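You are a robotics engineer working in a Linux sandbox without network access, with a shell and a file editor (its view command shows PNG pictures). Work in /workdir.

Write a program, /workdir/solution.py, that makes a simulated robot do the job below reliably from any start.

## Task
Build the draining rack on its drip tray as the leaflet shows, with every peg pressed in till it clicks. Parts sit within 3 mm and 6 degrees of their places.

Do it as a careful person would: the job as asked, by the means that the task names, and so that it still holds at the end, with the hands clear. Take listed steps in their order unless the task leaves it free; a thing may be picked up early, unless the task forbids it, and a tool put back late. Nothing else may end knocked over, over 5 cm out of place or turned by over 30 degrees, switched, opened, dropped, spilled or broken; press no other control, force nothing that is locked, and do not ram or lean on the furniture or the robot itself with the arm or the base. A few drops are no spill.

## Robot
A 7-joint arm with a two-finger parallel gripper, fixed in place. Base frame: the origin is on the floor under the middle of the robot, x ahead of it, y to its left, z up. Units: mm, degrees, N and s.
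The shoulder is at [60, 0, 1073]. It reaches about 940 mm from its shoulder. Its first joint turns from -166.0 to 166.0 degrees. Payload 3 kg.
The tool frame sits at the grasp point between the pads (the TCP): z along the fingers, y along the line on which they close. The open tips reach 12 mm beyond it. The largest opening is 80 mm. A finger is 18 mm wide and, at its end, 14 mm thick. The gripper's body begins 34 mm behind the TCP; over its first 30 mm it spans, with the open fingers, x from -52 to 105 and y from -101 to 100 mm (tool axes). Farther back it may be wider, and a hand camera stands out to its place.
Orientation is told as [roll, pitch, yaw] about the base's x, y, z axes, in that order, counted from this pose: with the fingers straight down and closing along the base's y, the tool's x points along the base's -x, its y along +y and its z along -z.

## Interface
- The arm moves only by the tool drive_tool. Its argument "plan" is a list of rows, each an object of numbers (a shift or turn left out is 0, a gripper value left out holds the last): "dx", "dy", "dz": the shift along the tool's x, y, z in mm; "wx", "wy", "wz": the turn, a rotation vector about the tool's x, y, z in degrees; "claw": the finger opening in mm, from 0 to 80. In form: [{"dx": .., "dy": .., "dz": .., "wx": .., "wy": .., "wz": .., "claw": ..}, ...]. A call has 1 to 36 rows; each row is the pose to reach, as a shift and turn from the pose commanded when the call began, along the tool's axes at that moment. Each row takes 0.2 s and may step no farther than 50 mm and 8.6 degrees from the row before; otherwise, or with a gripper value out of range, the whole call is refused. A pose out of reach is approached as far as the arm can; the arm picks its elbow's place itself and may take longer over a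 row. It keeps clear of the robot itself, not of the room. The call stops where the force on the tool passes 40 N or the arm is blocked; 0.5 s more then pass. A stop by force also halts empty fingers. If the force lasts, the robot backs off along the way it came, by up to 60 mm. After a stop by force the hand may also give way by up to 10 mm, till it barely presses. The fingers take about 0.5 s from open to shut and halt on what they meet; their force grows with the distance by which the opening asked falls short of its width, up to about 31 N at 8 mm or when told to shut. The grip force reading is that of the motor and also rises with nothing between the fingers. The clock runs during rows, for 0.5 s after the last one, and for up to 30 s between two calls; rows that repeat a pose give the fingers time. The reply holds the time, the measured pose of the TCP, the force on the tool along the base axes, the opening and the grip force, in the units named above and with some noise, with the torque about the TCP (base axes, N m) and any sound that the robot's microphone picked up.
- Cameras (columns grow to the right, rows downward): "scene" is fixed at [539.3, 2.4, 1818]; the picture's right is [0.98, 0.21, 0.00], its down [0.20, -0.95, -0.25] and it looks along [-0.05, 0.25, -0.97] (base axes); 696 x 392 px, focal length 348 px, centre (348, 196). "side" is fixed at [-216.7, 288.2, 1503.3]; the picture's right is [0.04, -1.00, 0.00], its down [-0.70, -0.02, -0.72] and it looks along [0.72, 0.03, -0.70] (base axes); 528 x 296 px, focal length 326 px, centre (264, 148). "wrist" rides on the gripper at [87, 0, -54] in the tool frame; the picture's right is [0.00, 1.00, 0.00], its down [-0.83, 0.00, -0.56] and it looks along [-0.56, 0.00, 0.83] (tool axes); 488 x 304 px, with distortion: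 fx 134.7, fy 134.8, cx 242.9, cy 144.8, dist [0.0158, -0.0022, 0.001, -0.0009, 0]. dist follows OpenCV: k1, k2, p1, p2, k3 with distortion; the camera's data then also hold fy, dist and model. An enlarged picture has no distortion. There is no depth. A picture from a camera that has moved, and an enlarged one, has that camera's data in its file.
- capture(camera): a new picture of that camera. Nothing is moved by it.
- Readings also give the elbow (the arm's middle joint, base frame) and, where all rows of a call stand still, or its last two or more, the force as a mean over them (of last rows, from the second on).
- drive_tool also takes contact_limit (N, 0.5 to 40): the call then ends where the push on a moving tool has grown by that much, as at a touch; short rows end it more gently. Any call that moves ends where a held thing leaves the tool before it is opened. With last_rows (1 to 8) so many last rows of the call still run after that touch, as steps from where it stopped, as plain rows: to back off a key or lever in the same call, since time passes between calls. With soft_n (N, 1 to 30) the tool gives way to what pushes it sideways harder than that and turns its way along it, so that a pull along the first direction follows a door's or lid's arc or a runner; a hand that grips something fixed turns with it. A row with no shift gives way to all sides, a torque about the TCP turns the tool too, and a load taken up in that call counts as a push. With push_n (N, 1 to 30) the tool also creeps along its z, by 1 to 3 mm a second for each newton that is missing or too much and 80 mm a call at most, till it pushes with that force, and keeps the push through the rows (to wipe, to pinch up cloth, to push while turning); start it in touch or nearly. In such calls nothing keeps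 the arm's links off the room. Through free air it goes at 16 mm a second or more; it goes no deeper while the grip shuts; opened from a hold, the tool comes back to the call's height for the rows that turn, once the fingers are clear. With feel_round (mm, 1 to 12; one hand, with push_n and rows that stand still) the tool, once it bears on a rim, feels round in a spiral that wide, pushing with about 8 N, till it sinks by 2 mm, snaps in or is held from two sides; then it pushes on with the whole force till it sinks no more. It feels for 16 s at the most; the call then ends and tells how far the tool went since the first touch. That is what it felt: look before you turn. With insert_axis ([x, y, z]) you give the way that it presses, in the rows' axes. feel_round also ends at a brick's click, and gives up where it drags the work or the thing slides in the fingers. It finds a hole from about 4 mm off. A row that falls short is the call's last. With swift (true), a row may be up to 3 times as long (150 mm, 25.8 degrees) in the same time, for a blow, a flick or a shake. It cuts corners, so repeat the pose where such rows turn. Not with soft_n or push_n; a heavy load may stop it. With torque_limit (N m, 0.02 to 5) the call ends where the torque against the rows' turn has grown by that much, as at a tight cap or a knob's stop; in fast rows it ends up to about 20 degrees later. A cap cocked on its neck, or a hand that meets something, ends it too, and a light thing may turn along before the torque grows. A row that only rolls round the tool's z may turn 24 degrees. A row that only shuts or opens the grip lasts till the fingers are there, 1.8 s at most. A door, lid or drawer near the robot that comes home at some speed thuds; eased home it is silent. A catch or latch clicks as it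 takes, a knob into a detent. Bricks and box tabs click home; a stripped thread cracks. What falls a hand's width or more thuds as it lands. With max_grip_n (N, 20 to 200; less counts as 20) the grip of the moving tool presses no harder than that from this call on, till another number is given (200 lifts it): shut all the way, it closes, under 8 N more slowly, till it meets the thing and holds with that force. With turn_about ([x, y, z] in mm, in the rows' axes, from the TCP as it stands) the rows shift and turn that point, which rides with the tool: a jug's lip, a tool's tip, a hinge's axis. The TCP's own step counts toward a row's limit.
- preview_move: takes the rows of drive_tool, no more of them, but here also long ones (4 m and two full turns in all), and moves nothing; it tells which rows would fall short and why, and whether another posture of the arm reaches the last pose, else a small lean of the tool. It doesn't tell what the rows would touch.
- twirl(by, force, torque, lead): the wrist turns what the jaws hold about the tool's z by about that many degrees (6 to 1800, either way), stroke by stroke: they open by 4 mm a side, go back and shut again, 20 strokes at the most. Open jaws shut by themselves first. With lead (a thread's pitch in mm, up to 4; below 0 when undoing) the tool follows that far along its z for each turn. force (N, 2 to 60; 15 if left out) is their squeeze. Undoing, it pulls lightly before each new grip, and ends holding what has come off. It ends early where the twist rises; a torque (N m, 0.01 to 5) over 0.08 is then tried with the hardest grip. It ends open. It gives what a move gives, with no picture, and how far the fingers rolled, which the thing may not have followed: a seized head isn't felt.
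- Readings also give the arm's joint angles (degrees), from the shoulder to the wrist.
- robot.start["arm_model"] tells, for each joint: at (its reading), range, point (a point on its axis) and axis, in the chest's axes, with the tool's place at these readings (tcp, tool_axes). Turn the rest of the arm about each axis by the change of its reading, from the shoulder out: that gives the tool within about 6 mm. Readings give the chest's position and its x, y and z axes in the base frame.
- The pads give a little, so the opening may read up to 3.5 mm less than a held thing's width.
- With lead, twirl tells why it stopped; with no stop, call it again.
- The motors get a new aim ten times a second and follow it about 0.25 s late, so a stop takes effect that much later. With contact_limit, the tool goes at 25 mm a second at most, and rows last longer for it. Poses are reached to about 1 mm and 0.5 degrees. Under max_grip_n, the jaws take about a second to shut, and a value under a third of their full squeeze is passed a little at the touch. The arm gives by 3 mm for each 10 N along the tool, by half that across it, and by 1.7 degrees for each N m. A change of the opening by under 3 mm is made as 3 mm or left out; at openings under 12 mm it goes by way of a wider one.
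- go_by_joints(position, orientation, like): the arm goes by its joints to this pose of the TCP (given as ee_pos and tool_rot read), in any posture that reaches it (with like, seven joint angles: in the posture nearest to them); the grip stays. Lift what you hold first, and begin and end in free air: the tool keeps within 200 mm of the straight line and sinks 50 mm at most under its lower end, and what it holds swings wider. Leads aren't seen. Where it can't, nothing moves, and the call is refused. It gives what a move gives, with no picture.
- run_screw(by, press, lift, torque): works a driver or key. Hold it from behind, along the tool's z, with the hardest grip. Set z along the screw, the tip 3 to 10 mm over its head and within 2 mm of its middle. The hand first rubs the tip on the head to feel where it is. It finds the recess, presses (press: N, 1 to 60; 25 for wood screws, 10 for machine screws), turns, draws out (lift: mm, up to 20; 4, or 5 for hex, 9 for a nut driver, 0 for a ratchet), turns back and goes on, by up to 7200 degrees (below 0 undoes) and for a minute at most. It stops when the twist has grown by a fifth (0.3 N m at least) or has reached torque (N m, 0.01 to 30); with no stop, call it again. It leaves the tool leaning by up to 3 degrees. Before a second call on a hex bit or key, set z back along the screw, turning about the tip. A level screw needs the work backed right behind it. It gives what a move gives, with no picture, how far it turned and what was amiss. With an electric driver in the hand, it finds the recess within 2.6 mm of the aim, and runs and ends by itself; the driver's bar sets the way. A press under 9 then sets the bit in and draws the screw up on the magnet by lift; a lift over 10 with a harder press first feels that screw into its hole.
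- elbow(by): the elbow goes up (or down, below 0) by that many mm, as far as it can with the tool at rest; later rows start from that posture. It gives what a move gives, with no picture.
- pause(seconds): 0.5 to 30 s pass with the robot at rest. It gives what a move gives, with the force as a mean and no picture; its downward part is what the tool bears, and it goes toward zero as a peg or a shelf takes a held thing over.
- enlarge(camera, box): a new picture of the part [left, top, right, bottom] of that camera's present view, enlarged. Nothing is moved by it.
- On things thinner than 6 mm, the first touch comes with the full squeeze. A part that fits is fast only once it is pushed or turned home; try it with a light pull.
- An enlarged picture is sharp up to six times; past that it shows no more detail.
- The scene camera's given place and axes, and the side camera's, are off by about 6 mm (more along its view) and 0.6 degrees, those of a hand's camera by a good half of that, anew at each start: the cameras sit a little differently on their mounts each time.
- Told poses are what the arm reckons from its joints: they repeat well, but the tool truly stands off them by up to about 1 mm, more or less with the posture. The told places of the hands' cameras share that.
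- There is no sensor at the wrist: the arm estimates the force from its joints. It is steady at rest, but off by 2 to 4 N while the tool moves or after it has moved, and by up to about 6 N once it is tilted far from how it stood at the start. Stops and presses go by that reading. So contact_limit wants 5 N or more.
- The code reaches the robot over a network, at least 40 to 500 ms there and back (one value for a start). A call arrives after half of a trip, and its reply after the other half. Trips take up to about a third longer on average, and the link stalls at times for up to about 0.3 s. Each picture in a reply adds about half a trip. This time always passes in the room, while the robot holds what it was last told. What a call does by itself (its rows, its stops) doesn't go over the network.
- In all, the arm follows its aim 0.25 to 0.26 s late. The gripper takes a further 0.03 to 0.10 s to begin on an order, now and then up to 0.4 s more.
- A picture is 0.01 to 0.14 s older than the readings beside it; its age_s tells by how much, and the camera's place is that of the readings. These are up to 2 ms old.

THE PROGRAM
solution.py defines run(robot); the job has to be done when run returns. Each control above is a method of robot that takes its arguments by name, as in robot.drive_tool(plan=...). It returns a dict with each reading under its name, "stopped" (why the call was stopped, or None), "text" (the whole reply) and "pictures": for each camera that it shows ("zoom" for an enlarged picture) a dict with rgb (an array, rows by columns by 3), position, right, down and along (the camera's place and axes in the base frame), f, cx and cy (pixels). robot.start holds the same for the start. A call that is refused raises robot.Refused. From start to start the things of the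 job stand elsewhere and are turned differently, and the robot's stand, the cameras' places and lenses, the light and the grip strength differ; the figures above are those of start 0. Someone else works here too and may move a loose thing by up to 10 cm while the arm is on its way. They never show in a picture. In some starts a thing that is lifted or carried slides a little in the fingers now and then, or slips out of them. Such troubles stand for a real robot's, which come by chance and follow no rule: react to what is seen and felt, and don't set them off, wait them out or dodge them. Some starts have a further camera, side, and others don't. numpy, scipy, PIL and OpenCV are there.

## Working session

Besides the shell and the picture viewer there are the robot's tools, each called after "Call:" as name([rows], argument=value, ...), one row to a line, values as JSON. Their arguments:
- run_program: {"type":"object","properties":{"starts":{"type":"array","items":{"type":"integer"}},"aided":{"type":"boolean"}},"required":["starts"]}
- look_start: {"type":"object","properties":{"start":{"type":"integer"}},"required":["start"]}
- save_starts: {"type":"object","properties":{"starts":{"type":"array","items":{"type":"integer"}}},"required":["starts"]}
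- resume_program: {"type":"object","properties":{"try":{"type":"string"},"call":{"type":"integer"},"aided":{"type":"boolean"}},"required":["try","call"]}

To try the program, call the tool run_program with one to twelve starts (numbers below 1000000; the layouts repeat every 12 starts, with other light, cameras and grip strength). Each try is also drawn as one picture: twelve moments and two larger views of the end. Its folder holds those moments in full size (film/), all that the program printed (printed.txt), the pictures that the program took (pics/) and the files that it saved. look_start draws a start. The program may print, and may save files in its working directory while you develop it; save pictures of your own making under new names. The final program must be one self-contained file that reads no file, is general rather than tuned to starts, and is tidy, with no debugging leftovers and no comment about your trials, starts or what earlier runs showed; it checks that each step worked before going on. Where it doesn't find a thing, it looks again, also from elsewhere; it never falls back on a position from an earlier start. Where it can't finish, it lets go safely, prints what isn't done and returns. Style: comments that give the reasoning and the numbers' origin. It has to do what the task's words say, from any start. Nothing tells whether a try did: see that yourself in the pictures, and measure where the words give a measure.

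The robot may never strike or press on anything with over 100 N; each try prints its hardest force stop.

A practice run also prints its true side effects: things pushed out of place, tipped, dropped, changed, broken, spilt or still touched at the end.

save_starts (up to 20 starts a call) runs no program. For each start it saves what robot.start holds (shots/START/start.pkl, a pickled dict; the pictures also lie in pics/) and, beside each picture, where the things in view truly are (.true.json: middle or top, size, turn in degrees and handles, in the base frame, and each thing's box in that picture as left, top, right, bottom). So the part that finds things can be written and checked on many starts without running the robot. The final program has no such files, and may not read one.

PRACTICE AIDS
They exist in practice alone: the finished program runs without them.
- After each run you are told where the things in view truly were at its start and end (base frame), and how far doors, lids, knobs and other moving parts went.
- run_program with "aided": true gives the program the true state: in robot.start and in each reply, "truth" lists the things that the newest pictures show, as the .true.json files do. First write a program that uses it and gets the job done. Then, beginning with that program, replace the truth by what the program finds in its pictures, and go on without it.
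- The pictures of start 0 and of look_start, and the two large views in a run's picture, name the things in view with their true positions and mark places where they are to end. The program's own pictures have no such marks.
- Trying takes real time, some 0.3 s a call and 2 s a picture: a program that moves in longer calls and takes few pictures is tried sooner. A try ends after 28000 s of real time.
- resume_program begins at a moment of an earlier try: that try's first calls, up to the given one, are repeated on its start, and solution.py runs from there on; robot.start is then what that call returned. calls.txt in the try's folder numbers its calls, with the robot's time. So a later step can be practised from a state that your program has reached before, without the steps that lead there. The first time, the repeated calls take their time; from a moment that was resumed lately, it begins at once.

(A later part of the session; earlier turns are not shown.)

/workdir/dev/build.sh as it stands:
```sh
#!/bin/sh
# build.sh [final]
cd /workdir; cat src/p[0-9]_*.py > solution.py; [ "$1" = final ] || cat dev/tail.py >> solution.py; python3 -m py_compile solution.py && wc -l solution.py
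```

```bash
cd /workdir; dev/build.sh final; cmp solution.py bak/final_050.py && echo same; python3 -m pyflakes solution.py 2>/dev/null | head; grep -n "open(\|pickle\|truth\|imwrite" solution.py; wc -l solution.py
```

```text
2150 solution.py
same
2150 solution.py
```

Call:
run_program(starts=[14400,14401,14402,14403,14404,14405,14406,14407,14408,14409,14410,14411], aided=false)

```text
start 14400: the program ran to its end; ended at 817 s after 619 calls; force stops 0; side effects: none; picture: runs/051_start14400/film.png
truly, at the start (base frame, mm): short bearer middle [463.0, 209.0, 758.0], turned -41.0 degrees; short bearer middle [412.0, 467.0, 758.0], turned -129.0 degrees; peg rail middle [332.0, 516.0, 758.0], turned 45.0 degrees; peg rail middle [227.0, 596.0, 740.0], turned 45.0 degrees; cutlery pot middle [573.0, 44.0, 790.0], turned 45.0 degrees; cutlery divider middle [855.0, -1.0, 799.0], turned -140.0 degrees; plate peg middle [643.0, 49.0, 785.0], turned -45.0 degrees; plate peg middle [682.0, 88.0, 785.0], turned -45.0 degrees; plate peg middle [721.0, 127.0, 785.0], turned -45.0 degrees; plate peg middle [760.0, 166.0, 785.0], turned -45.0 degrees; plate peg middle [679.0, 14.0, 785.0], turned -45.0 degrees; plate peg middle [718.0, 53.0, 785.0], turned -45.0 degrees; plate peg middle [757.0, 92.0, 785.0], turned -45.0 degrees; plate peg middle [796.0, 131.0, 785.0], turned -45.0 degrees; tall glass peg middle [799.0, 205.0, 810.0], turned -45.0 degrees; tall glass peg middle [834.0, 170.0, 810.0], turned -45.0 degrees
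truly, at the end (base frame, mm): short bearer middle [599.0, 270.0, 765.0], turned 45.0 degrees; short bearer middle [469.0, 400.0, 765.0], turned -135.0 degrees; peg rail middle [564.0, 365.0, 777.0], turned -45.0 degrees; peg rail middle [505.0, 305.0, 777.0], turned -45.0 degrees; cutlery pot middle [688.0, 245.0, 797.0], turned 44.0 degrees; cutlery divider middle [687.0, 245.0, 810.0], turned -136.0 degrees; plate peg middle [520.0, 410.0, 815.0], turned -3.0 degrees; plate peg middle [579.0, 350.0, 815.0], turned 53.0 degrees; plate peg middle [460.0, 349.0, 815.0], turned 4.0 degrees; plate peg middle [520.0, 290.0, 815.0], turned -44.0 degrees; plate peg middle [550.0, 380.0, 815.0], turned -75.0 degrees; plate peg middle [609.0, 321.0, 816.0], turned -93.0 degrees; plate peg middle [490.0, 320.0, 815.0], turned -51.0 degrees; plate peg middle [550.0, 261.0, 815.0], turned -26.0 degrees; tall glass peg middle [602.0, 191.0, 817.0], turned -46.0 degrees; tall glass peg middle [636.0, 157.0, 817.0], turned -57.0 degrees
pot: it is no longer where it was
The rack is built, and every peg has clicked.

start 14401: the program ran to its end; ended at 658 s after 579 calls; force stops 0; side effects: none; picture: runs/051_start14401/film.png
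truly, at the start (base frame, mm): short bearer middle [325.0, 566.0, 758.0], turned 45.0 degrees; short bearer middle [286.0, 605.0, 758.0], turned 45.0 degrees; peg rail middle [262.0, 658.0, 758.0], turned 45.0 degrees; peg rail middle [145.0, 665.0, 758.0], turned -107.0 degrees; cutlery pot middle [873.0, 253.0, 790.0], turned 102.0 degrees; cutlery divider middle [711.0, 166.0, 799.0], turned 122.0 degrees; plate peg middle [573.0, 191.0, 785.0], turned -45.0 degrees; plate peg middle [612.0, 230.0, 785.0], turned -45.0 degrees; plate peg middle [651.0, 269.0, 785.0], turned -45.0 degrees; plate peg middle [689.0, 308.0, 785.0], turned -45.0 degrees; plate peg middle [608.0, 156.0, 785.0], turned -45.0 degrees; plate peg middle [647.0, 194.0, 785.0], turned -45.0 degrees; plate peg middle [686.0, 233.0, 785.0], turned -45.0 degrees; plate peg middle [725.0, 272.0, 785.0], turned -45.0 degrees; tall glass peg middle [728.0, 346.0, 810.0], turned -45.0 degrees; tall glass peg middle [764.0, 311.0, 810.0], turned -45.0 degrees
truly, at the end (base frame, mm): short bearer middle [529.0, 412.0, 765.0], turned 45.0 degrees; short bearer middle [398.0, 542.0, 765.0], turned 45.0 degrees; peg rail middle [494.0, 506.0, 777.0], turned 135.0 degrees; peg rail middle [434.0, 446.0, 777.0], turned -45.0 degrees; cutlery pot middle [618.0, 386.0, 797.0], turned 100.0 degrees; cutlery divider middle [617.0, 386.0, 810.0], turned 134.0 degrees; plate peg middle [449.0, 551.0, 815.0], turned 12.0 degrees; plate peg middle [509.0, 491.0, 815.0], turned 40.0 degrees; plate peg middle [389.0, 490.0, 815.0], turned 19.0 degrees; plate peg middle [449.0, 432.0, 815.0], turned 33.0 degrees; plate peg middle [479.0, 521.0, 815.0], turned 30.0 degrees; plate peg middle [539.0, 462.0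, 815.0], turned 11.0 degrees; plate peg middle [419.0, 461.0, 816.0], turned -109.0 degrees; plate peg middle [479.0, 402.0, 815.0], turned -6.0 degrees; tall glass peg middle [531.0, 332.0, 817.0], turned -27.0 degrees; tall glass peg middle [565.0, 298.0, 817.0], turned -71.0 degrees
The rack is built, and every peg has clicked.

start 14402: the program ran to its end; ended at 717 s after 588 calls; force stops 0; side effects: none; picture: runs/051_start14402/film.png
truly, at the start (base frame, mm): short bearer middle [396.0, 566.0, 758.0], turned 45.0 degrees; short bearer middle [357.0, 605.0, 758.0], turned 45.0 degrees; peg rail middle [332.0, 658.0, 758.0], turned 45.0 degrees; peg rail middle [233.0, 692.0, 758.0], turned -113.0 degrees; cutlery pot middle [938.0, 231.0, 790.0], turned 151.0 degrees; cutlery divider middle [797.0, 64.0, 799.0], turned -60.0 degrees; plate peg middle [643.0, 191.0, 785.0], turned -45.0 degrees; plate peg middle [682.0, 230.0, 785.0], turned -45.0 degrees; plate peg middle [721.0, 269.0, 785.0], turned -45.0 degrees; plate peg middle [760.0, 308.0, 785.0], turned -45.0 degrees; plate peg middle [679.0, 156.0, 785.0], turned -45.0 degrees; plate peg middle [718.0, 194.0, 785.0], turned -45.0 degrees; plate peg middle [757.0, 233.0, 785.0], turned -45.0 degrees; plate peg middle [796.0, 272.0, 785.0], turned -45.0 degrees; tall glass peg middle [799.0, 346.0, 810.0], turned -45.0 degrees; tall glass peg middle [834.0, 311.0, 810.0], turned -45.0 degrees
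truly, at the end (base frame, mm): short bearer middle [468.0, 542.0, 765.0], turned 45.0 degrees; short bearer middle [599.0, 412.0, 765.0], turned -135.0 degrees; peg rail middle [564.0, 507.0, 777.0], turned 135.0 degrees; peg rail middle [504.0, 448.0, 777.0], turned -45.0 degrees; cutlery pot middle [688.0, 387.0, 797.0], turned -149.0 degrees; cutlery divider middle [687.0, 387.0, 810.0], turned -44.0 degrees; plate peg middle [519.0, 552.0, 815.0], turned -18.0 degrees; plate peg middle [578.0, 492.0, 815.0], turned -64.0 degrees; plate peg middle [459.0, 492.0, 815.0], turned -6.0 degrees; plate peg middle [519.0, 433.0, 815.0], turned 35.0 degrees; plate peg middle [549.0, 522.0, 815.0], turned 30.0 degrees; plate peg middle [608.0, 463.0, 815.0], turned -75.0 degrees; plate peg middle [489.0, 463.0, 816.0], turned 41.0 degrees; plate peg middle [548.0, 404.0, 815.0], turned -65.0 degrees; tall glass peg middle [602.0, 333.0, 817.0], turned -25.0 degrees; tall glass peg middle [635.0, 299.0, 817.0], turned -68.0 degrees
bearer: it slipped out of the fingers
bearer: it is no longer where it was
The rack is built, and every peg has clicked.

start 14403: the program ran to its end; ended at 854 s after 573 calls; force stops 0; side effects: none; picture: runs/051_start14403/film.png
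truly, at the start (base frame, mm): short bearer middle [396.0, 566.0, 758.0], turned 45.0 degrees; short bearer middle [357.0, 605.0, 758.0], turned 45.0 degrees; peg rail middle [322.0, 702.0, 758.0], turned 30.0 degrees; peg rail middle [358.0, 450.0, 758.0], turned 133.0 degrees; cutlery pot middle [568.0, 213.0, 790.0], turned -15.0 degrees; cutlery divider middle [783.0, 176.0, 799.0], turned -87.0 degrees; plate peg middle [643.0, 191.0, 785.0], turned -45.0 degrees; plate peg middle [682.0, 230.0, 785.0], turned -45.0 degrees; plate peg middle [721.0, 269.0, 785.0], turned -45.0 degrees; plate peg middle [760.0, 308.0, 785.0], turned -45.0 degrees; plate peg middle [679.0, 156.0, 785.0], turned -45.0 degrees; plate peg middle [718.0, 194.0, 785.0], turned -45.0 degrees; plate peg middle [757.0, 233.0, 785.0], turned -45.0 degrees; plate peg middle [796.0, 272.0, 785.0], turned -45.0 degrees; tall glass peg middle [799.0, 346.0, 810.0], turned -45.0 degrees; tall glass peg middle [834.0, 311.0, 810.0], turned -45.0 degrees
truly, at the end (base frame, mm): short bearer middle [599.0, 413.0, 765.0], turned 45.0 degrees; short bearer middle [469.0, 543.0, 765.0], turned 45.0 degrees; peg rail middle [505.0, 448.0, 777.0], turned 135.0 degrees; peg rail middle [564.0, 508.0, 777.0], turned 135.0 degrees; cutlery pot middle [689.0, 387.0, 797.0], turned -22.0 degrees; cutlery divider middle [688.0, 387.0, 810.0], turned -45.0 degrees; plate peg middle [520.0, 552.0, 815.0], turned -2.0 degrees; plate peg middle [579.0, 493.0, 815.0], turned 56.0 degrees; plate peg middle [460.0, 493.0, 815.0], turned 7.0 degrees; plate peg middle [520.0, 434.0, 815.0], turned 35.0 degrees; plate peg middle [550.0, 523.0, 815.0], turned 45.0 degrees; plate peg middle [609.0, 463.0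, 815.0], turned -91.0 degrees; plate peg middle [490.0, 463.0, 815.0], turned 41.0 degrees; plate peg middle [549.0, 404.0, 815.0], turned -5.0 degrees; tall glass peg middle [602.0, 333.0, 817.0], turned -25.0 degrees; tall glass peg middle [636.0, 299.0, 817.0], turned -68.0 degrees
bearer: it slipped out of the fingers
The rack is built, and every peg has clicked.

start 14404: the program ran to its end; ended at 723 s after 650 calls; force stops 0; side effects: none; picture: runs/051_start14404/film.png
truly, at the start (base frame, mm): short bearer middle [356.0, 687.0, 758.0], turned 50.0 degrees; short bearer middle [359.0, 470.0, 758.0], turned 42.0 degrees; peg rail middle [368.0, 552.0, 758.0], turned 45.0 degrees; peg rail middle [329.0, 590.0, 758.0], turned 45.0 degrees; cutlery pot middle [947.0, 103.0, 790.0], turned 141.0 degrees; cutlery divider middle [863.0, 75.0, 799.0], turned -102.0 degrees; plate peg middle [679.0, 85.0, 785.0], turned -45.0 degrees; plate peg middle [718.0, 124.0, 785.0], turned -45.0 degrees; plate peg middle [757.0, 163.0, 785.0], turned -45.0 degrees; plate peg middle [796.0, 202.0, 785.0], turned -45.0 degrees; plate peg middle [714.0, 49.0, 785.0], turned -45.0 degrees; plate peg middle [753.0, 88.0, 785.0], turned -45.0 degrees; plate peg middle [792.0, 127.0, 785.0], turned -45.0 degrees; plate peg middle [831.0, 166.0, 785.0], turned -45.0 degrees; tall glass peg middle [834.0, 240.0, 810.0], turned -45.0 degrees; tall glass peg middle [870.0, 205.0, 810.0], turned -45.0 degrees
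truly, at the end (base frame, mm): short bearer middle [504.0, 437.0, 765.0], turned 45.0 degrees; short bearer middle [634.0, 307.0, 765.0], turned 45.0 degrees; peg rail middle [540.0, 343.0, 777.0], turned -45.0 degrees; peg rail middle [599.0, 403.0, 777.0], turned -45.0 degrees; cutlery pot middle [723.0, 281.0, 797.0], turned 172.0 degrees; cutlery divider middle [723.0, 280.0, 810.0], turned -45.0 degrees; plate peg middle [555.0, 447.0, 815.0], turned -5.0 degrees; plate peg middle [614.0, 388.0, 815.0], turned 19.0 degrees; plate peg middle [495.0, 388.0, 815.0], turned -13.0 degrees; plate peg middle [555.0, 329.0, 815.0], turned -90.0 degrees; plate peg middle [584.0, 417.0, 815.0], turned -108.0 degrees; plate peg middle [644.0, 358.0, 815.0], turned -81.0 degrees; plate peg middle [525.0, 358.0, 815.0], turned 21.0 degrees; plate peg middle [584.0, 299.0, 815.0], turned -134.0 degrees; tall glass peg middle [637.0, 227.0, 817.0], turned -48.0 degrees; tall glass peg middle [671.0, 193.0, 817.0], turned -59.0 degrees
rail: it slipped out of the fingers
pot: it slipped out of the fingers
The rack is built, and every peg has clicked.

start 14405: the program ran to its end; ended at 711 s after 606 calls; force stops 0; side effects: none; picture: runs/051_start14405/film.png
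truly, at the start (base frame, mm): short bearer middle [342.0, 250.0, 758.0], turned 143.0 degrees; short bearer middle [251.0, 499.0, 758.0], turned 45.0 degrees; peg rail middle [197.0, 520.0, 758.0], turned 46.0 degrees; peg rail middle [122.0, 624.0, 743.0], turned -136.0 degrees; cutlery pot middle [827.0, 90.0, 790.0], turned -90.0 degrees; cutlery divider middle [801.0, -51.0, 749.0], turned -147.0 degrees; plate peg middle [537.0, 85.0, 785.0], turned -45.0 degrees; plate peg middle [576.0, 124.0, 785.0], turned -45.0 degrees; plate peg middle [615.0, 163.0, 785.0], turned -45.0 degrees; plate peg middle [654.0, 202.0, 785.0], turned -45.0 degrees; plate peg middle [573.0, 49.0, 785.0], turned -45.0 degrees; plate peg middle [612.0, 88.0, 785.0], turned -45.0 degrees; plate peg middle [651.0, 127.0, 785.0], turned -45.0 degrees; plate peg middle [689.0, 166.0, 785.0], turned -45.0 degrees; tall glass peg middle [693.0, 240.0, 810.0], turned -45.0 degrees; tall glass peg middle [728.0, 205.0, 810.0], turned -45.0 degrees
truly, at the end (base frame, mm): short bearer middle [363.0, 437.0, 765.0], turned -135.0 degrees; short bearer middle [493.0, 306.0, 765.0], turned 45.0 degrees; peg rail middle [459.0, 401.0, 777.0], turned 135.0 degrees; peg rail middle [398.0, 342.0, 777.0], turned -45.0 degrees; cutlery pot middle [582.0, 281.0, 797.0], turned -81.0 degrees; cutlery divider middle [582.0, 280.0, 810.0], turned 45.0 degrees; plate peg middle [414.0, 446.0, 815.0], turned -9.0 degrees; plate peg middle [474.0, 386.0, 815.0], turned 16.0 degrees; plate peg middle [354.0, 387.0, 815.0], turned -62.0 degrees; plate peg middle [413.0, 327.0, 816.0], turned -48.0 degrees; plate peg middle [444.0, 416.0, 815.0], turned 11.0 degrees; plate peg middle [503.0, 357.0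, 815.0], turned -69.0 degrees; plate peg middle [383.0, 357.0, 815.0], turned -88.0 degrees; plate peg middle [442.0, 298.0, 815.0], turned -45.0 degrees; tall glass peg middle [495.0, 227.0, 817.0], turned -18.0 degrees; tall glass peg middle [529.0, 192.0, 817.0], turned -63.0 degrees
The rack is built, and every peg has clicked.

start 14406: the program ran to its end; ended at 914 s after 576 calls; force stops 0; side effects: none; picture: runs/051_start14406/film.png
truly, at the start (base frame, mm): short bearer middle [391.0, 323.0, 758.0], turned -39.0 degrees; short bearer middle [357.0, 534.0, 758.0], turned 45.0 degrees; peg rail middle [332.0, 587.0, 758.0], turned 45.0 degrees; peg rail middle [262.0, 619.0, 758.0], turned 65.0 degrees; cutlery pot middle [921.0, 120.0, 790.0], turned -43.0 degrees; cutlery divider middle [739.0, -28.0, 799.0], turned 57.0 degrees; plate peg middle [643.0, 120.0, 785.0], turned -45.0 degrees; plate peg middle [682.0, 159.0, 785.0], turned -45.0 degrees; plate peg middle [721.0, 198.0, 785.0], turned -45.0 degrees; plate peg middle [760.0, 237.0, 785.0], turned -45.0 degrees; plate peg middle [679.0, 85.0, 785.0], turned -45.0 degrees; plate peg middle [718.0, 124.0, 785.0], turned -45.0 degrees; plate peg middle [757.0, 163.0, 785.0], turned -45.0 degrees; plate peg middle [796.0, 202.0, 785.0], turned -45.0 degrees; tall glass peg middle [799.0, 276.0, 810.0], turned -45.0 degrees; tall glass peg middle [834.0, 240.0, 810.0], turned -45.0 degrees
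truly, at the end (base frame, mm): short bearer middle [600.0, 342.0, 765.0], turned 45.0 degrees; short bearer middle [470.0, 472.0, 765.0], turned 45.0 degrees; peg rail middle [564.0, 437.0, 777.0], turned -45.0 degrees; peg rail middle [505.0, 377.0, 777.0], turned -45.0 degrees; cutlery pot middle [688.0, 316.0, 797.0], turned 11.0 degrees; cutlery divider middle [687.0, 315.0, 810.0], turned 135.0 degrees; plate peg middle [520.0, 482.0, 815.0], turned -12.0 degrees; plate peg middle [580.0, 422.0, 815.0], turned -59.0 degrees; plate peg middle [461.0, 422.0, 815.0], turned -16.0 degrees; plate peg middle [520.0, 362.0, 815.0], turned -63.0 degrees; plate peg middle [550.0, 452.0, 815.0], turned -99.0 degrees; plate peg middle [609.0, 392.0, 815.0], turned -70.0 degrees; plate peg middle [491.0, 392.0, 815.0], turned -58.0 degrees; plate peg middle [550.0, 333.0, 815.0], turned -30.0 degrees; tall glass peg middle [602.0, 262.0, 817.0], turned -18.0 degrees; tall glass peg middle [636.0, 228.0, 817.0], turned -62.0 degrees
bearer: it is no longer where it was
The rack is built, and every peg has clicked.

start 14407: the program ran to its end; ended at 721 s after 556 calls; force stops 0; side effects: none; picture: runs/051_start14407/film.png
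truly, at the start (base frame, mm): short bearer middle [351.0, 293.0, 758.0], turned 140.0 degrees; short bearer middle [244.0, 518.0, 758.0], turned -129.0 degrees; peg rail middle [234.0, 581.0, 758.0], turned 45.0 degrees; peg rail middle [169.0, 673.0, 752.0], turned -145.0 degrees; cutlery pot middle [827.0, 116.0, 790.0], turned -165.0 degrees; cutlery divider middle [666.0, 13.0, 799.0], turned 83.0 degrees; plate peg middle [573.0, 120.0, 785.0], turned -45.0 degrees; plate peg middle [612.0, 159.0, 785.0], turned -45.0 degrees; plate peg middle [651.0, 198.0, 785.0], turned -45.0 degrees; plate peg middle [689.0, 237.0, 785.0], turned -45.0 degrees; plate peg middle [608.0, 85.0, 785.0], turned -45.0 degrees; plate peg middle [647.0, 124.0, 785.0], turned -45.0 degrees; plate peg middle [686.0, 163.0, 785.0], turned -45.0 degrees; plate peg middle [725.0, 202.0, 785.0], turned -45.0 degrees; tall glass peg middle [728.0, 276.0, 810.0], turned -45.0 degrees; tall glass peg middle [764.0, 240.0, 810.0], turned -45.0 degrees
truly, at the end (base frame, mm): short bearer middle [529.0, 342.0, 765.0], turned -135.0 degrees; short bearer middle [399.0, 472.0, 765.0], turned -135.0 degrees; peg rail middle [494.0, 436.0, 777.0], turned 135.0 degrees; peg rail middle [434.0, 376.0, 777.0], turned -45.0 degrees; cutlery pot middle [617.0, 316.0, 797.0], turned -158.0 degrees; cutlery divider middle [616.0, 315.0, 810.0], turned 135.0 degrees; plate peg middle [449.0, 481.0, 815.0], turned -13.0 degrees; plate peg middle [509.0, 422.0, 815.0], turned 14.0 degrees; plate peg middle [389.0, 421.0, 815.0], turned -19.0 degrees; plate peg middle [449.0, 362.0, 815.0], turned 39.0 degrees; plate peg middle [479.0, 451.0, 815.0], turned -26.0 degrees; plate peg middle [538.0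, 392.0, 815.0], turned -102.0 degrees; plate peg middle [419.0, 391.0, 815.0], turned 30.0 degrees; plate peg middle [479.0, 332.0, 815.0], turned -61.0 degrees; tall glass peg middle [531.0, 262.0, 817.0], turned -22.0 degrees; tall glass peg middle [565.0, 228.0, 817.0], turned -64.0 degrees
The rack is built, and every peg has clicked.

start 14408: the program ran to its end; ended at 783 s after 594 calls; force stops 0; side effects: none; picture: runs/051_start14408/film.png
truly, at the start (base frame, mm): short bearer middle [431.0, 530.0, 758.0], turned 45.0 degrees; short bearer middle [456.0, 308.0, 758.0], turned -32.0 degrees; peg rail middle [368.0, 622.0, 758.0], turned 45.0 degrees; peg rail middle [277.0, 614.0, 758.0], turned -136.0 degrees; cutlery pot middle [853.0, 163.0, 790.0], turned -14.0 degrees; cutlery divider middle [768.0, 75.0, 799.0], turned 116.0 degrees; plate peg middle [679.0, 156.0, 785.0], turned -45.0 degrees; plate peg middle [718.0, 194.0, 785.0], turned -45.0 degrees; plate peg middle [757.0, 233.0, 785.0], turned -45.0 degrees; plate peg middle [796.0, 272.0, 785.0], turned -45.0 degrees; plate peg middle [714.0, 120.0, 785.0], turned -45.0 degrees; plate peg middle [753.0, 159.0, 785.0], turned -45.0 degrees; plate peg middle [792.0, 198.0, 785.0], turned -45.0 degrees; plate peg middle [831.0, 237.0, 785.0], turned -45.0 degrees; tall glass peg middle [834.0, 311.0, 810.0], turned -45.0 degrees; tall glass peg middle [870.0, 276.0, 810.0], turned -45.0 degrees
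truly, at the end (base frame, mm): short bearer middle [505.0, 507.0, 765.0], turned 45.0 degrees; short bearer middle [635.0, 377.0, 765.0], turned 45.0 degrees; peg rail middle [600.0, 472.0, 777.0], turned -45.0 degrees; peg rail middle [540.0, 412.0, 777.0], turned 135.0 degrees; cutlery pot middle [723.0, 351.0, 797.0], turned -7.0 degrees; cutlery divider middle [722.0, 350.0, 810.0], turned 134.0 degrees; plate peg middle [556.0, 516.0, 815.0], turned -14.0 degrees; plate peg middle [615.0, 457.0, 815.0], turned 29.0 degrees; plate peg middle [496.0, 456.0, 815.0], turned -3.0 degrees; plate peg middle [555.0, 397.0, 815.0], turned 40.0 degrees; plate peg middle [585.0, 487.0, 815.0], turned -43.0 degrees; plate peg middle [644.0, 427.0, 815.0], turned -44.0 degrees; plate peg middle [525.0, 427.0, 815.0], turned 15.0 degrees; plate peg middle [584.0, 367.0, 815.0], turned -31.0 degrees; tall glass peg middle [637.0, 297.0, 817.0], turned -20.0 degrees; tall glass peg middle [842.0, 452.0, 738.0], turned -166.0 degrees
pot: it is no longer where it was
tall peg: it slipped out of the fingers
Stopped: there is no way to take a tall peg
Not in place: 1 x tall peg

start 14409: the program ran to its end; ended at 708 s after 557 calls; force stops 0; side effects: none; picture: runs/051_start14409/film.png
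truly, at the start (base frame, mm): short bearer middle [395.0, 313.0, 758.0], turned -42.0 degrees; short bearer middle [237.0, 558.0, 758.0], turned 51.0 degrees; peg rail middle [368.0, 552.0, 758.0], turned 45.0 degrees; peg rail middle [329.0, 590.0, 758.0], turned 45.0 degrees; cutlery pot middle [932.0, 62.0, 790.0], turned 120.0 degrees; cutlery divider middle [738.0, -1.0, 799.0], turned -155.0 degrees; plate peg middle [679.0, 85.0, 785.0], turned -45.0 degrees; plate peg middle [718.0, 124.0, 785.0], turned -45.0 degrees; plate peg middle [757.0, 163.0, 785.0], turned -45.0 degrees; plate peg middle [796.0, 202.0, 785.0], turned -45.0 degrees; plate peg middle [714.0, 49.0, 785.0], turned -45.0 degrees; plate peg middle [753.0, 88.0, 785.0], turned -45.0 degrees; plate peg middle [792.0, 127.0, 785.0], turned -45.0 degrees; plate peg middle [831.0, 166.0, 785.0], turned -45.0 degrees; tall glass peg middle [834.0, 240.0, 810.0], turned -45.0 degrees; tall glass peg middle [870.0, 205.0, 810.0], turned -45.0 degrees
truly, at the end (base frame, mm): short bearer middle [634.0, 306.0, 765.0], turned 45.0 degrees; short bearer middle [505.0, 437.0, 765.0], turned 45.0 degrees; peg rail middle [600.0, 401.0, 777.0], turned -45.0 degrees; peg rail middle [539.0, 342.0, 777.0], turned -45.0 degrees; cutlery pot middle [723.0, 281.0, 797.0], turned 175.0 degrees; cutlery divider middle [722.0, 281.0, 810.0], turned -135.0 degrees; plate peg middle [555.0, 446.0, 815.0], turned 4.0 degrees; plate peg middle [615.0, 386.0, 815.0], turned -40.0 degrees; plate peg middle [495.0, 386.0, 815.0], turned -13.0 degrees; plate peg middle [554.0, 327.0, 815.0], turned 59.0 degrees; plate peg middle [585.0, 416.0, 815.0], turned -122.0 degrees; plate peg middle [644.0, 357.0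, 815.0], turned -79.0 degrees; plate peg middle [525.0, 357.0, 815.0], turned 21.0 degrees; plate peg middle [584.0, 297.0, 815.0], turned -134.0 degrees; tall glass peg middle [637.0, 227.0, 817.0], turned -48.0 degrees; tall glass peg middle [671.0, 193.0, 817.0], turned -59.0 degrees
The rack is built, and every peg has clicked.

start 14410: the program ran to its end; ended at 606 s after 554 calls; force stops 0; side effects: none; picture: runs/051_start14410/film.png
truly, at the start (base frame, mm): short bearer middle [361.0, 389.0, 758.0], turned 45.0 degrees; short bearer middle [322.0, 428.0, 758.0], turned 45.0 degrees; peg rail middle [297.0, 481.0, 758.0], turned 45.0 degrees; peg rail middle [258.0, 520.0, 758.0], turned 45.0 degrees; cutlery pot middle [817.0, -59.0, 790.0], turned 60.0 degrees; cutlery divider middle [665.0, -93.0, 799.0], turned -89.0 degrees; plate peg middle [608.0, 14.0, 785.0], turned -45.0 degrees; plate peg middle [647.0, 53.0, 785.0], turned -45.0 degrees; plate peg middle [686.0, 92.0, 785.0], turned -45.0 degrees; plate peg middle [725.0, 131.0, 785.0], turned -45.0 degrees; plate peg middle [643.0, -21.0, 785.0], turned -45.0 degrees; plate peg middle [682.0, 18.0, 785.0], turned -45.0 degrees; plate peg middle [721.0, 57.0, 785.0], turned -45.0 degrees; plate peg middle [760.0, 95.0, 785.0], turned -45.0 degrees; tall glass peg middle [764.0, 170.0, 810.0], turned -45.0 degrees; tall glass peg middle [799.0, 134.0, 810.0], turned -45.0 degrees
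truly, at the end (base frame, mm): short bearer middle [433.0, 366.0, 765.0], turned 45.0 degrees; short bearer middle [563.0, 235.0, 765.0], turned 45.0 degrees; peg rail middle [528.0, 330.0, 777.0], turned -45.0 degrees; peg rail middle [468.0, 271.0, 777.0], turned -45.0 degrees; cutlery pot middle [652.0, 210.0, 797.0], turned 80.0 degrees; cutlery divider middle [652.0, 209.0, 810.0], turned -46.0 degrees; plate peg middle [484.0, 375.0, 815.0], turned 0.0 degrees; plate peg middle [543.0, 315.0, 815.0], turned 27.0 degrees; plate peg middle [423.0, 315.0, 816.0], turned -68.0 degrees; plate peg middle [483.0, 256.0, 815.0], turned 32.0 degrees; plate peg middle [514.0, 345.0, 815.0], turned -120.0 degrees; plate peg middle [573.0, 286.0, 815.0], turned -76.0 degrees; plate peg middle [453.0, 286.0, 815.0], turned 15.0 degrees; plate peg middle [512.0, 226.0, 816.0], turned -67.0 degrees; tall glass peg middle [566.0, 155.0, 817.0], turned -43.0 degrees; tall glass peg middle [600.0, 122.0, 817.0], turned -55.0 degrees
The rack is built, and every peg has clicked.

start 14411: the program ran to its end; ended at 692 s after 557 calls; force stops 0; side effects: none; picture: runs/051_start14411/film.png
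truly, at the start (base frame, mm): short bearer middle [327.0, 269.0, 758.0], turned -56.0 degrees; short bearer middle [295.0, 409.0, 758.0], turned -133.0 degrees; peg rail middle [297.0, 481.0, 758.0], turned 45.0 degrees; peg rail middle [190.0, 537.0, 756.0], turned 77.0 degrees; cutlery pot middle [702.0, -122.0, 790.0], turned 165.0 degrees; cutlery divider middle [769.0, -30.0, 799.0], turned -18.0 degrees; plate peg middle [608.0, 14.0, 785.0], turned -45.0 degrees; plate peg middle [647.0, 53.0, 785.0], turned -45.0 degrees; plate peg middle [686.0, 92.0, 785.0], turned -45.0 degrees; plate peg middle [725.0, 131.0, 785.0], turned -45.0 degrees; plate peg middle [643.0, -21.0, 785.0], turned -45.0 degrees; plate peg middle [682.0, 18.0, 785.0], turned -45.0 degrees; plate peg middle [721.0, 57.0, 785.0], turned -45.0 degrees; plate peg middle [760.0, 95.0, 785.0], turned -45.0 degrees; tall glass peg middle [764.0, 170.0, 810.0], turned -45.0 degrees; tall glass peg middle [799.0, 134.0, 810.0], turned -45.0 degrees
truly, at the end (base frame, mm): short bearer middle [564.0, 235.0, 765.0], turned -135.0 degrees; short bearer middle [434.0, 365.0, 765.0], turned -135.0 degrees; peg rail middle [529.0, 330.0, 777.0], turned -45.0 degrees; peg rail middle [469.0, 270.0, 777.0], turned -45.0 degrees; cutlery pot middle [653.0, 209.0, 797.0], turned -169.0 degrees; cutlery divider middle [652.0, 209.0, 810.0], turned 45.0 degrees; plate peg middle [484.0, 375.0, 815.0], turned 0.0 degrees; plate peg middle [544.0, 315.0, 815.0], turned 26.0 degrees; plate peg middle [425.0, 314.0, 815.0], turned -8.0 degrees; plate peg middle [484.0, 255.0, 815.0], turned 33.0 degrees; plate peg middle [514.0, 345.0, 816.0], turned 32.0 degrees; plate peg middle [573.0, 286.0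, 815.0], turned 43.0 degrees; plate peg middle [455.0, 285.0, 815.0], turned 24.0 degrees; plate peg middle [514.0, 225.0, 815.0], turned -7.0 degrees; tall glass peg middle [566.0, 156.0, 817.0], turned -43.0 degrees; tall glass peg middle [600.0, 121.0, 817.0], turned -55.0 degrees
The rack is built, and every peg has clicked.
```

View /workdir/runs/051_start14408/film.png

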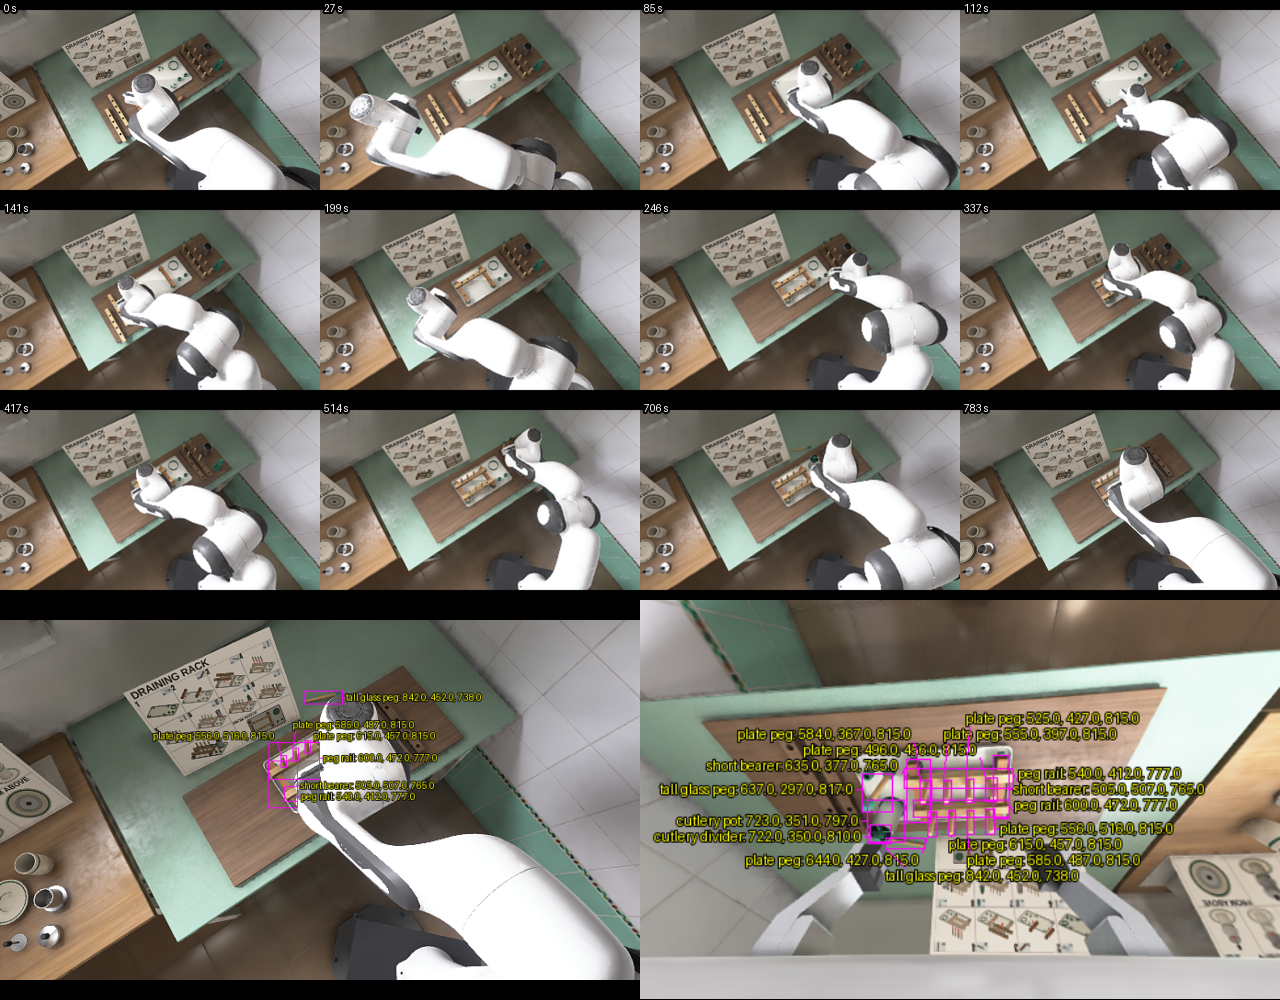

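```bash
cd /workdir; ls runs/051_start14408 runs/051_start14408/pics | tail -22; tail -50 runs/051_start14408/calls.txt | cut -c1-170
```

```text
622_zoom.json
622_zoom.png
624_zoom.json
624_zoom.png
626_zoom.json
626_zoom.png
628_zoom.json
628_zoom.png
630_zoom.json
630_zoom.png
632_zoom.json
632_zoom.png
634_zoom.json
634_zoom.png
636_zoom.json
636_zoom.png
639_zoom.json
639_zoom.png
641_zoom.json
641_zoom.png
642_zoom.json
642_zoom.png
545 687.7 s drive_tool
546 688.0 s enlarge
547 689.9 s drive_tool
548 690.1 s enlarge
549 696.2 s drive_tool
550 696.4 s enlarge
551 697.9 s drive_tool
552 698.1 s enlarge
553 700.0 s drive_tool
554 700.2 s enlarge
555 701.7 s drive_tool
556 701.9 s enlarge
557 704.0 s drive_tool
558 704.2 s enlarge
559 705.7 s drive_tool
560 706.1 s enlarge
561 708.7 s drive_tool
562 708.9 s enlarge
563 710.6 s drive_tool
564 710.8 s enlarge
565 718.7 s drive_tool
566 718.9 s enlarge
567 720.5 s drive_tool
568 720.7 s enlarge
569 722.9 s drive_tool
570 723.1 s enlarge
571 724.7 s drive_tool
572 724.9 s enlarge
573 726.5 s drive_tool
574 726.9 s enlarge
575 728.6 s drive_tool
576 728.8 s enlarge
577 732.1 s drive_tool
578 732.3 s enlarge
579 734.8 s drive_tool
580 735.0 s enlarge
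581 736.8 s drive_tool
582 737.0 s enlarge
583 738.9 s drive_tool
584 739.1 s enlarge
585 740.8 s drive_tool
586 741.0 s enlarge
587 742.8 s drive_tool
588 743.0 s enlarge
589 776.6 s drive_tool
590 776.9 s enlarge
591 778.7 s drive_tool
592 779.0 s enlarge
593 779.5 s enlarge
594 782.6 s drive_tool
```

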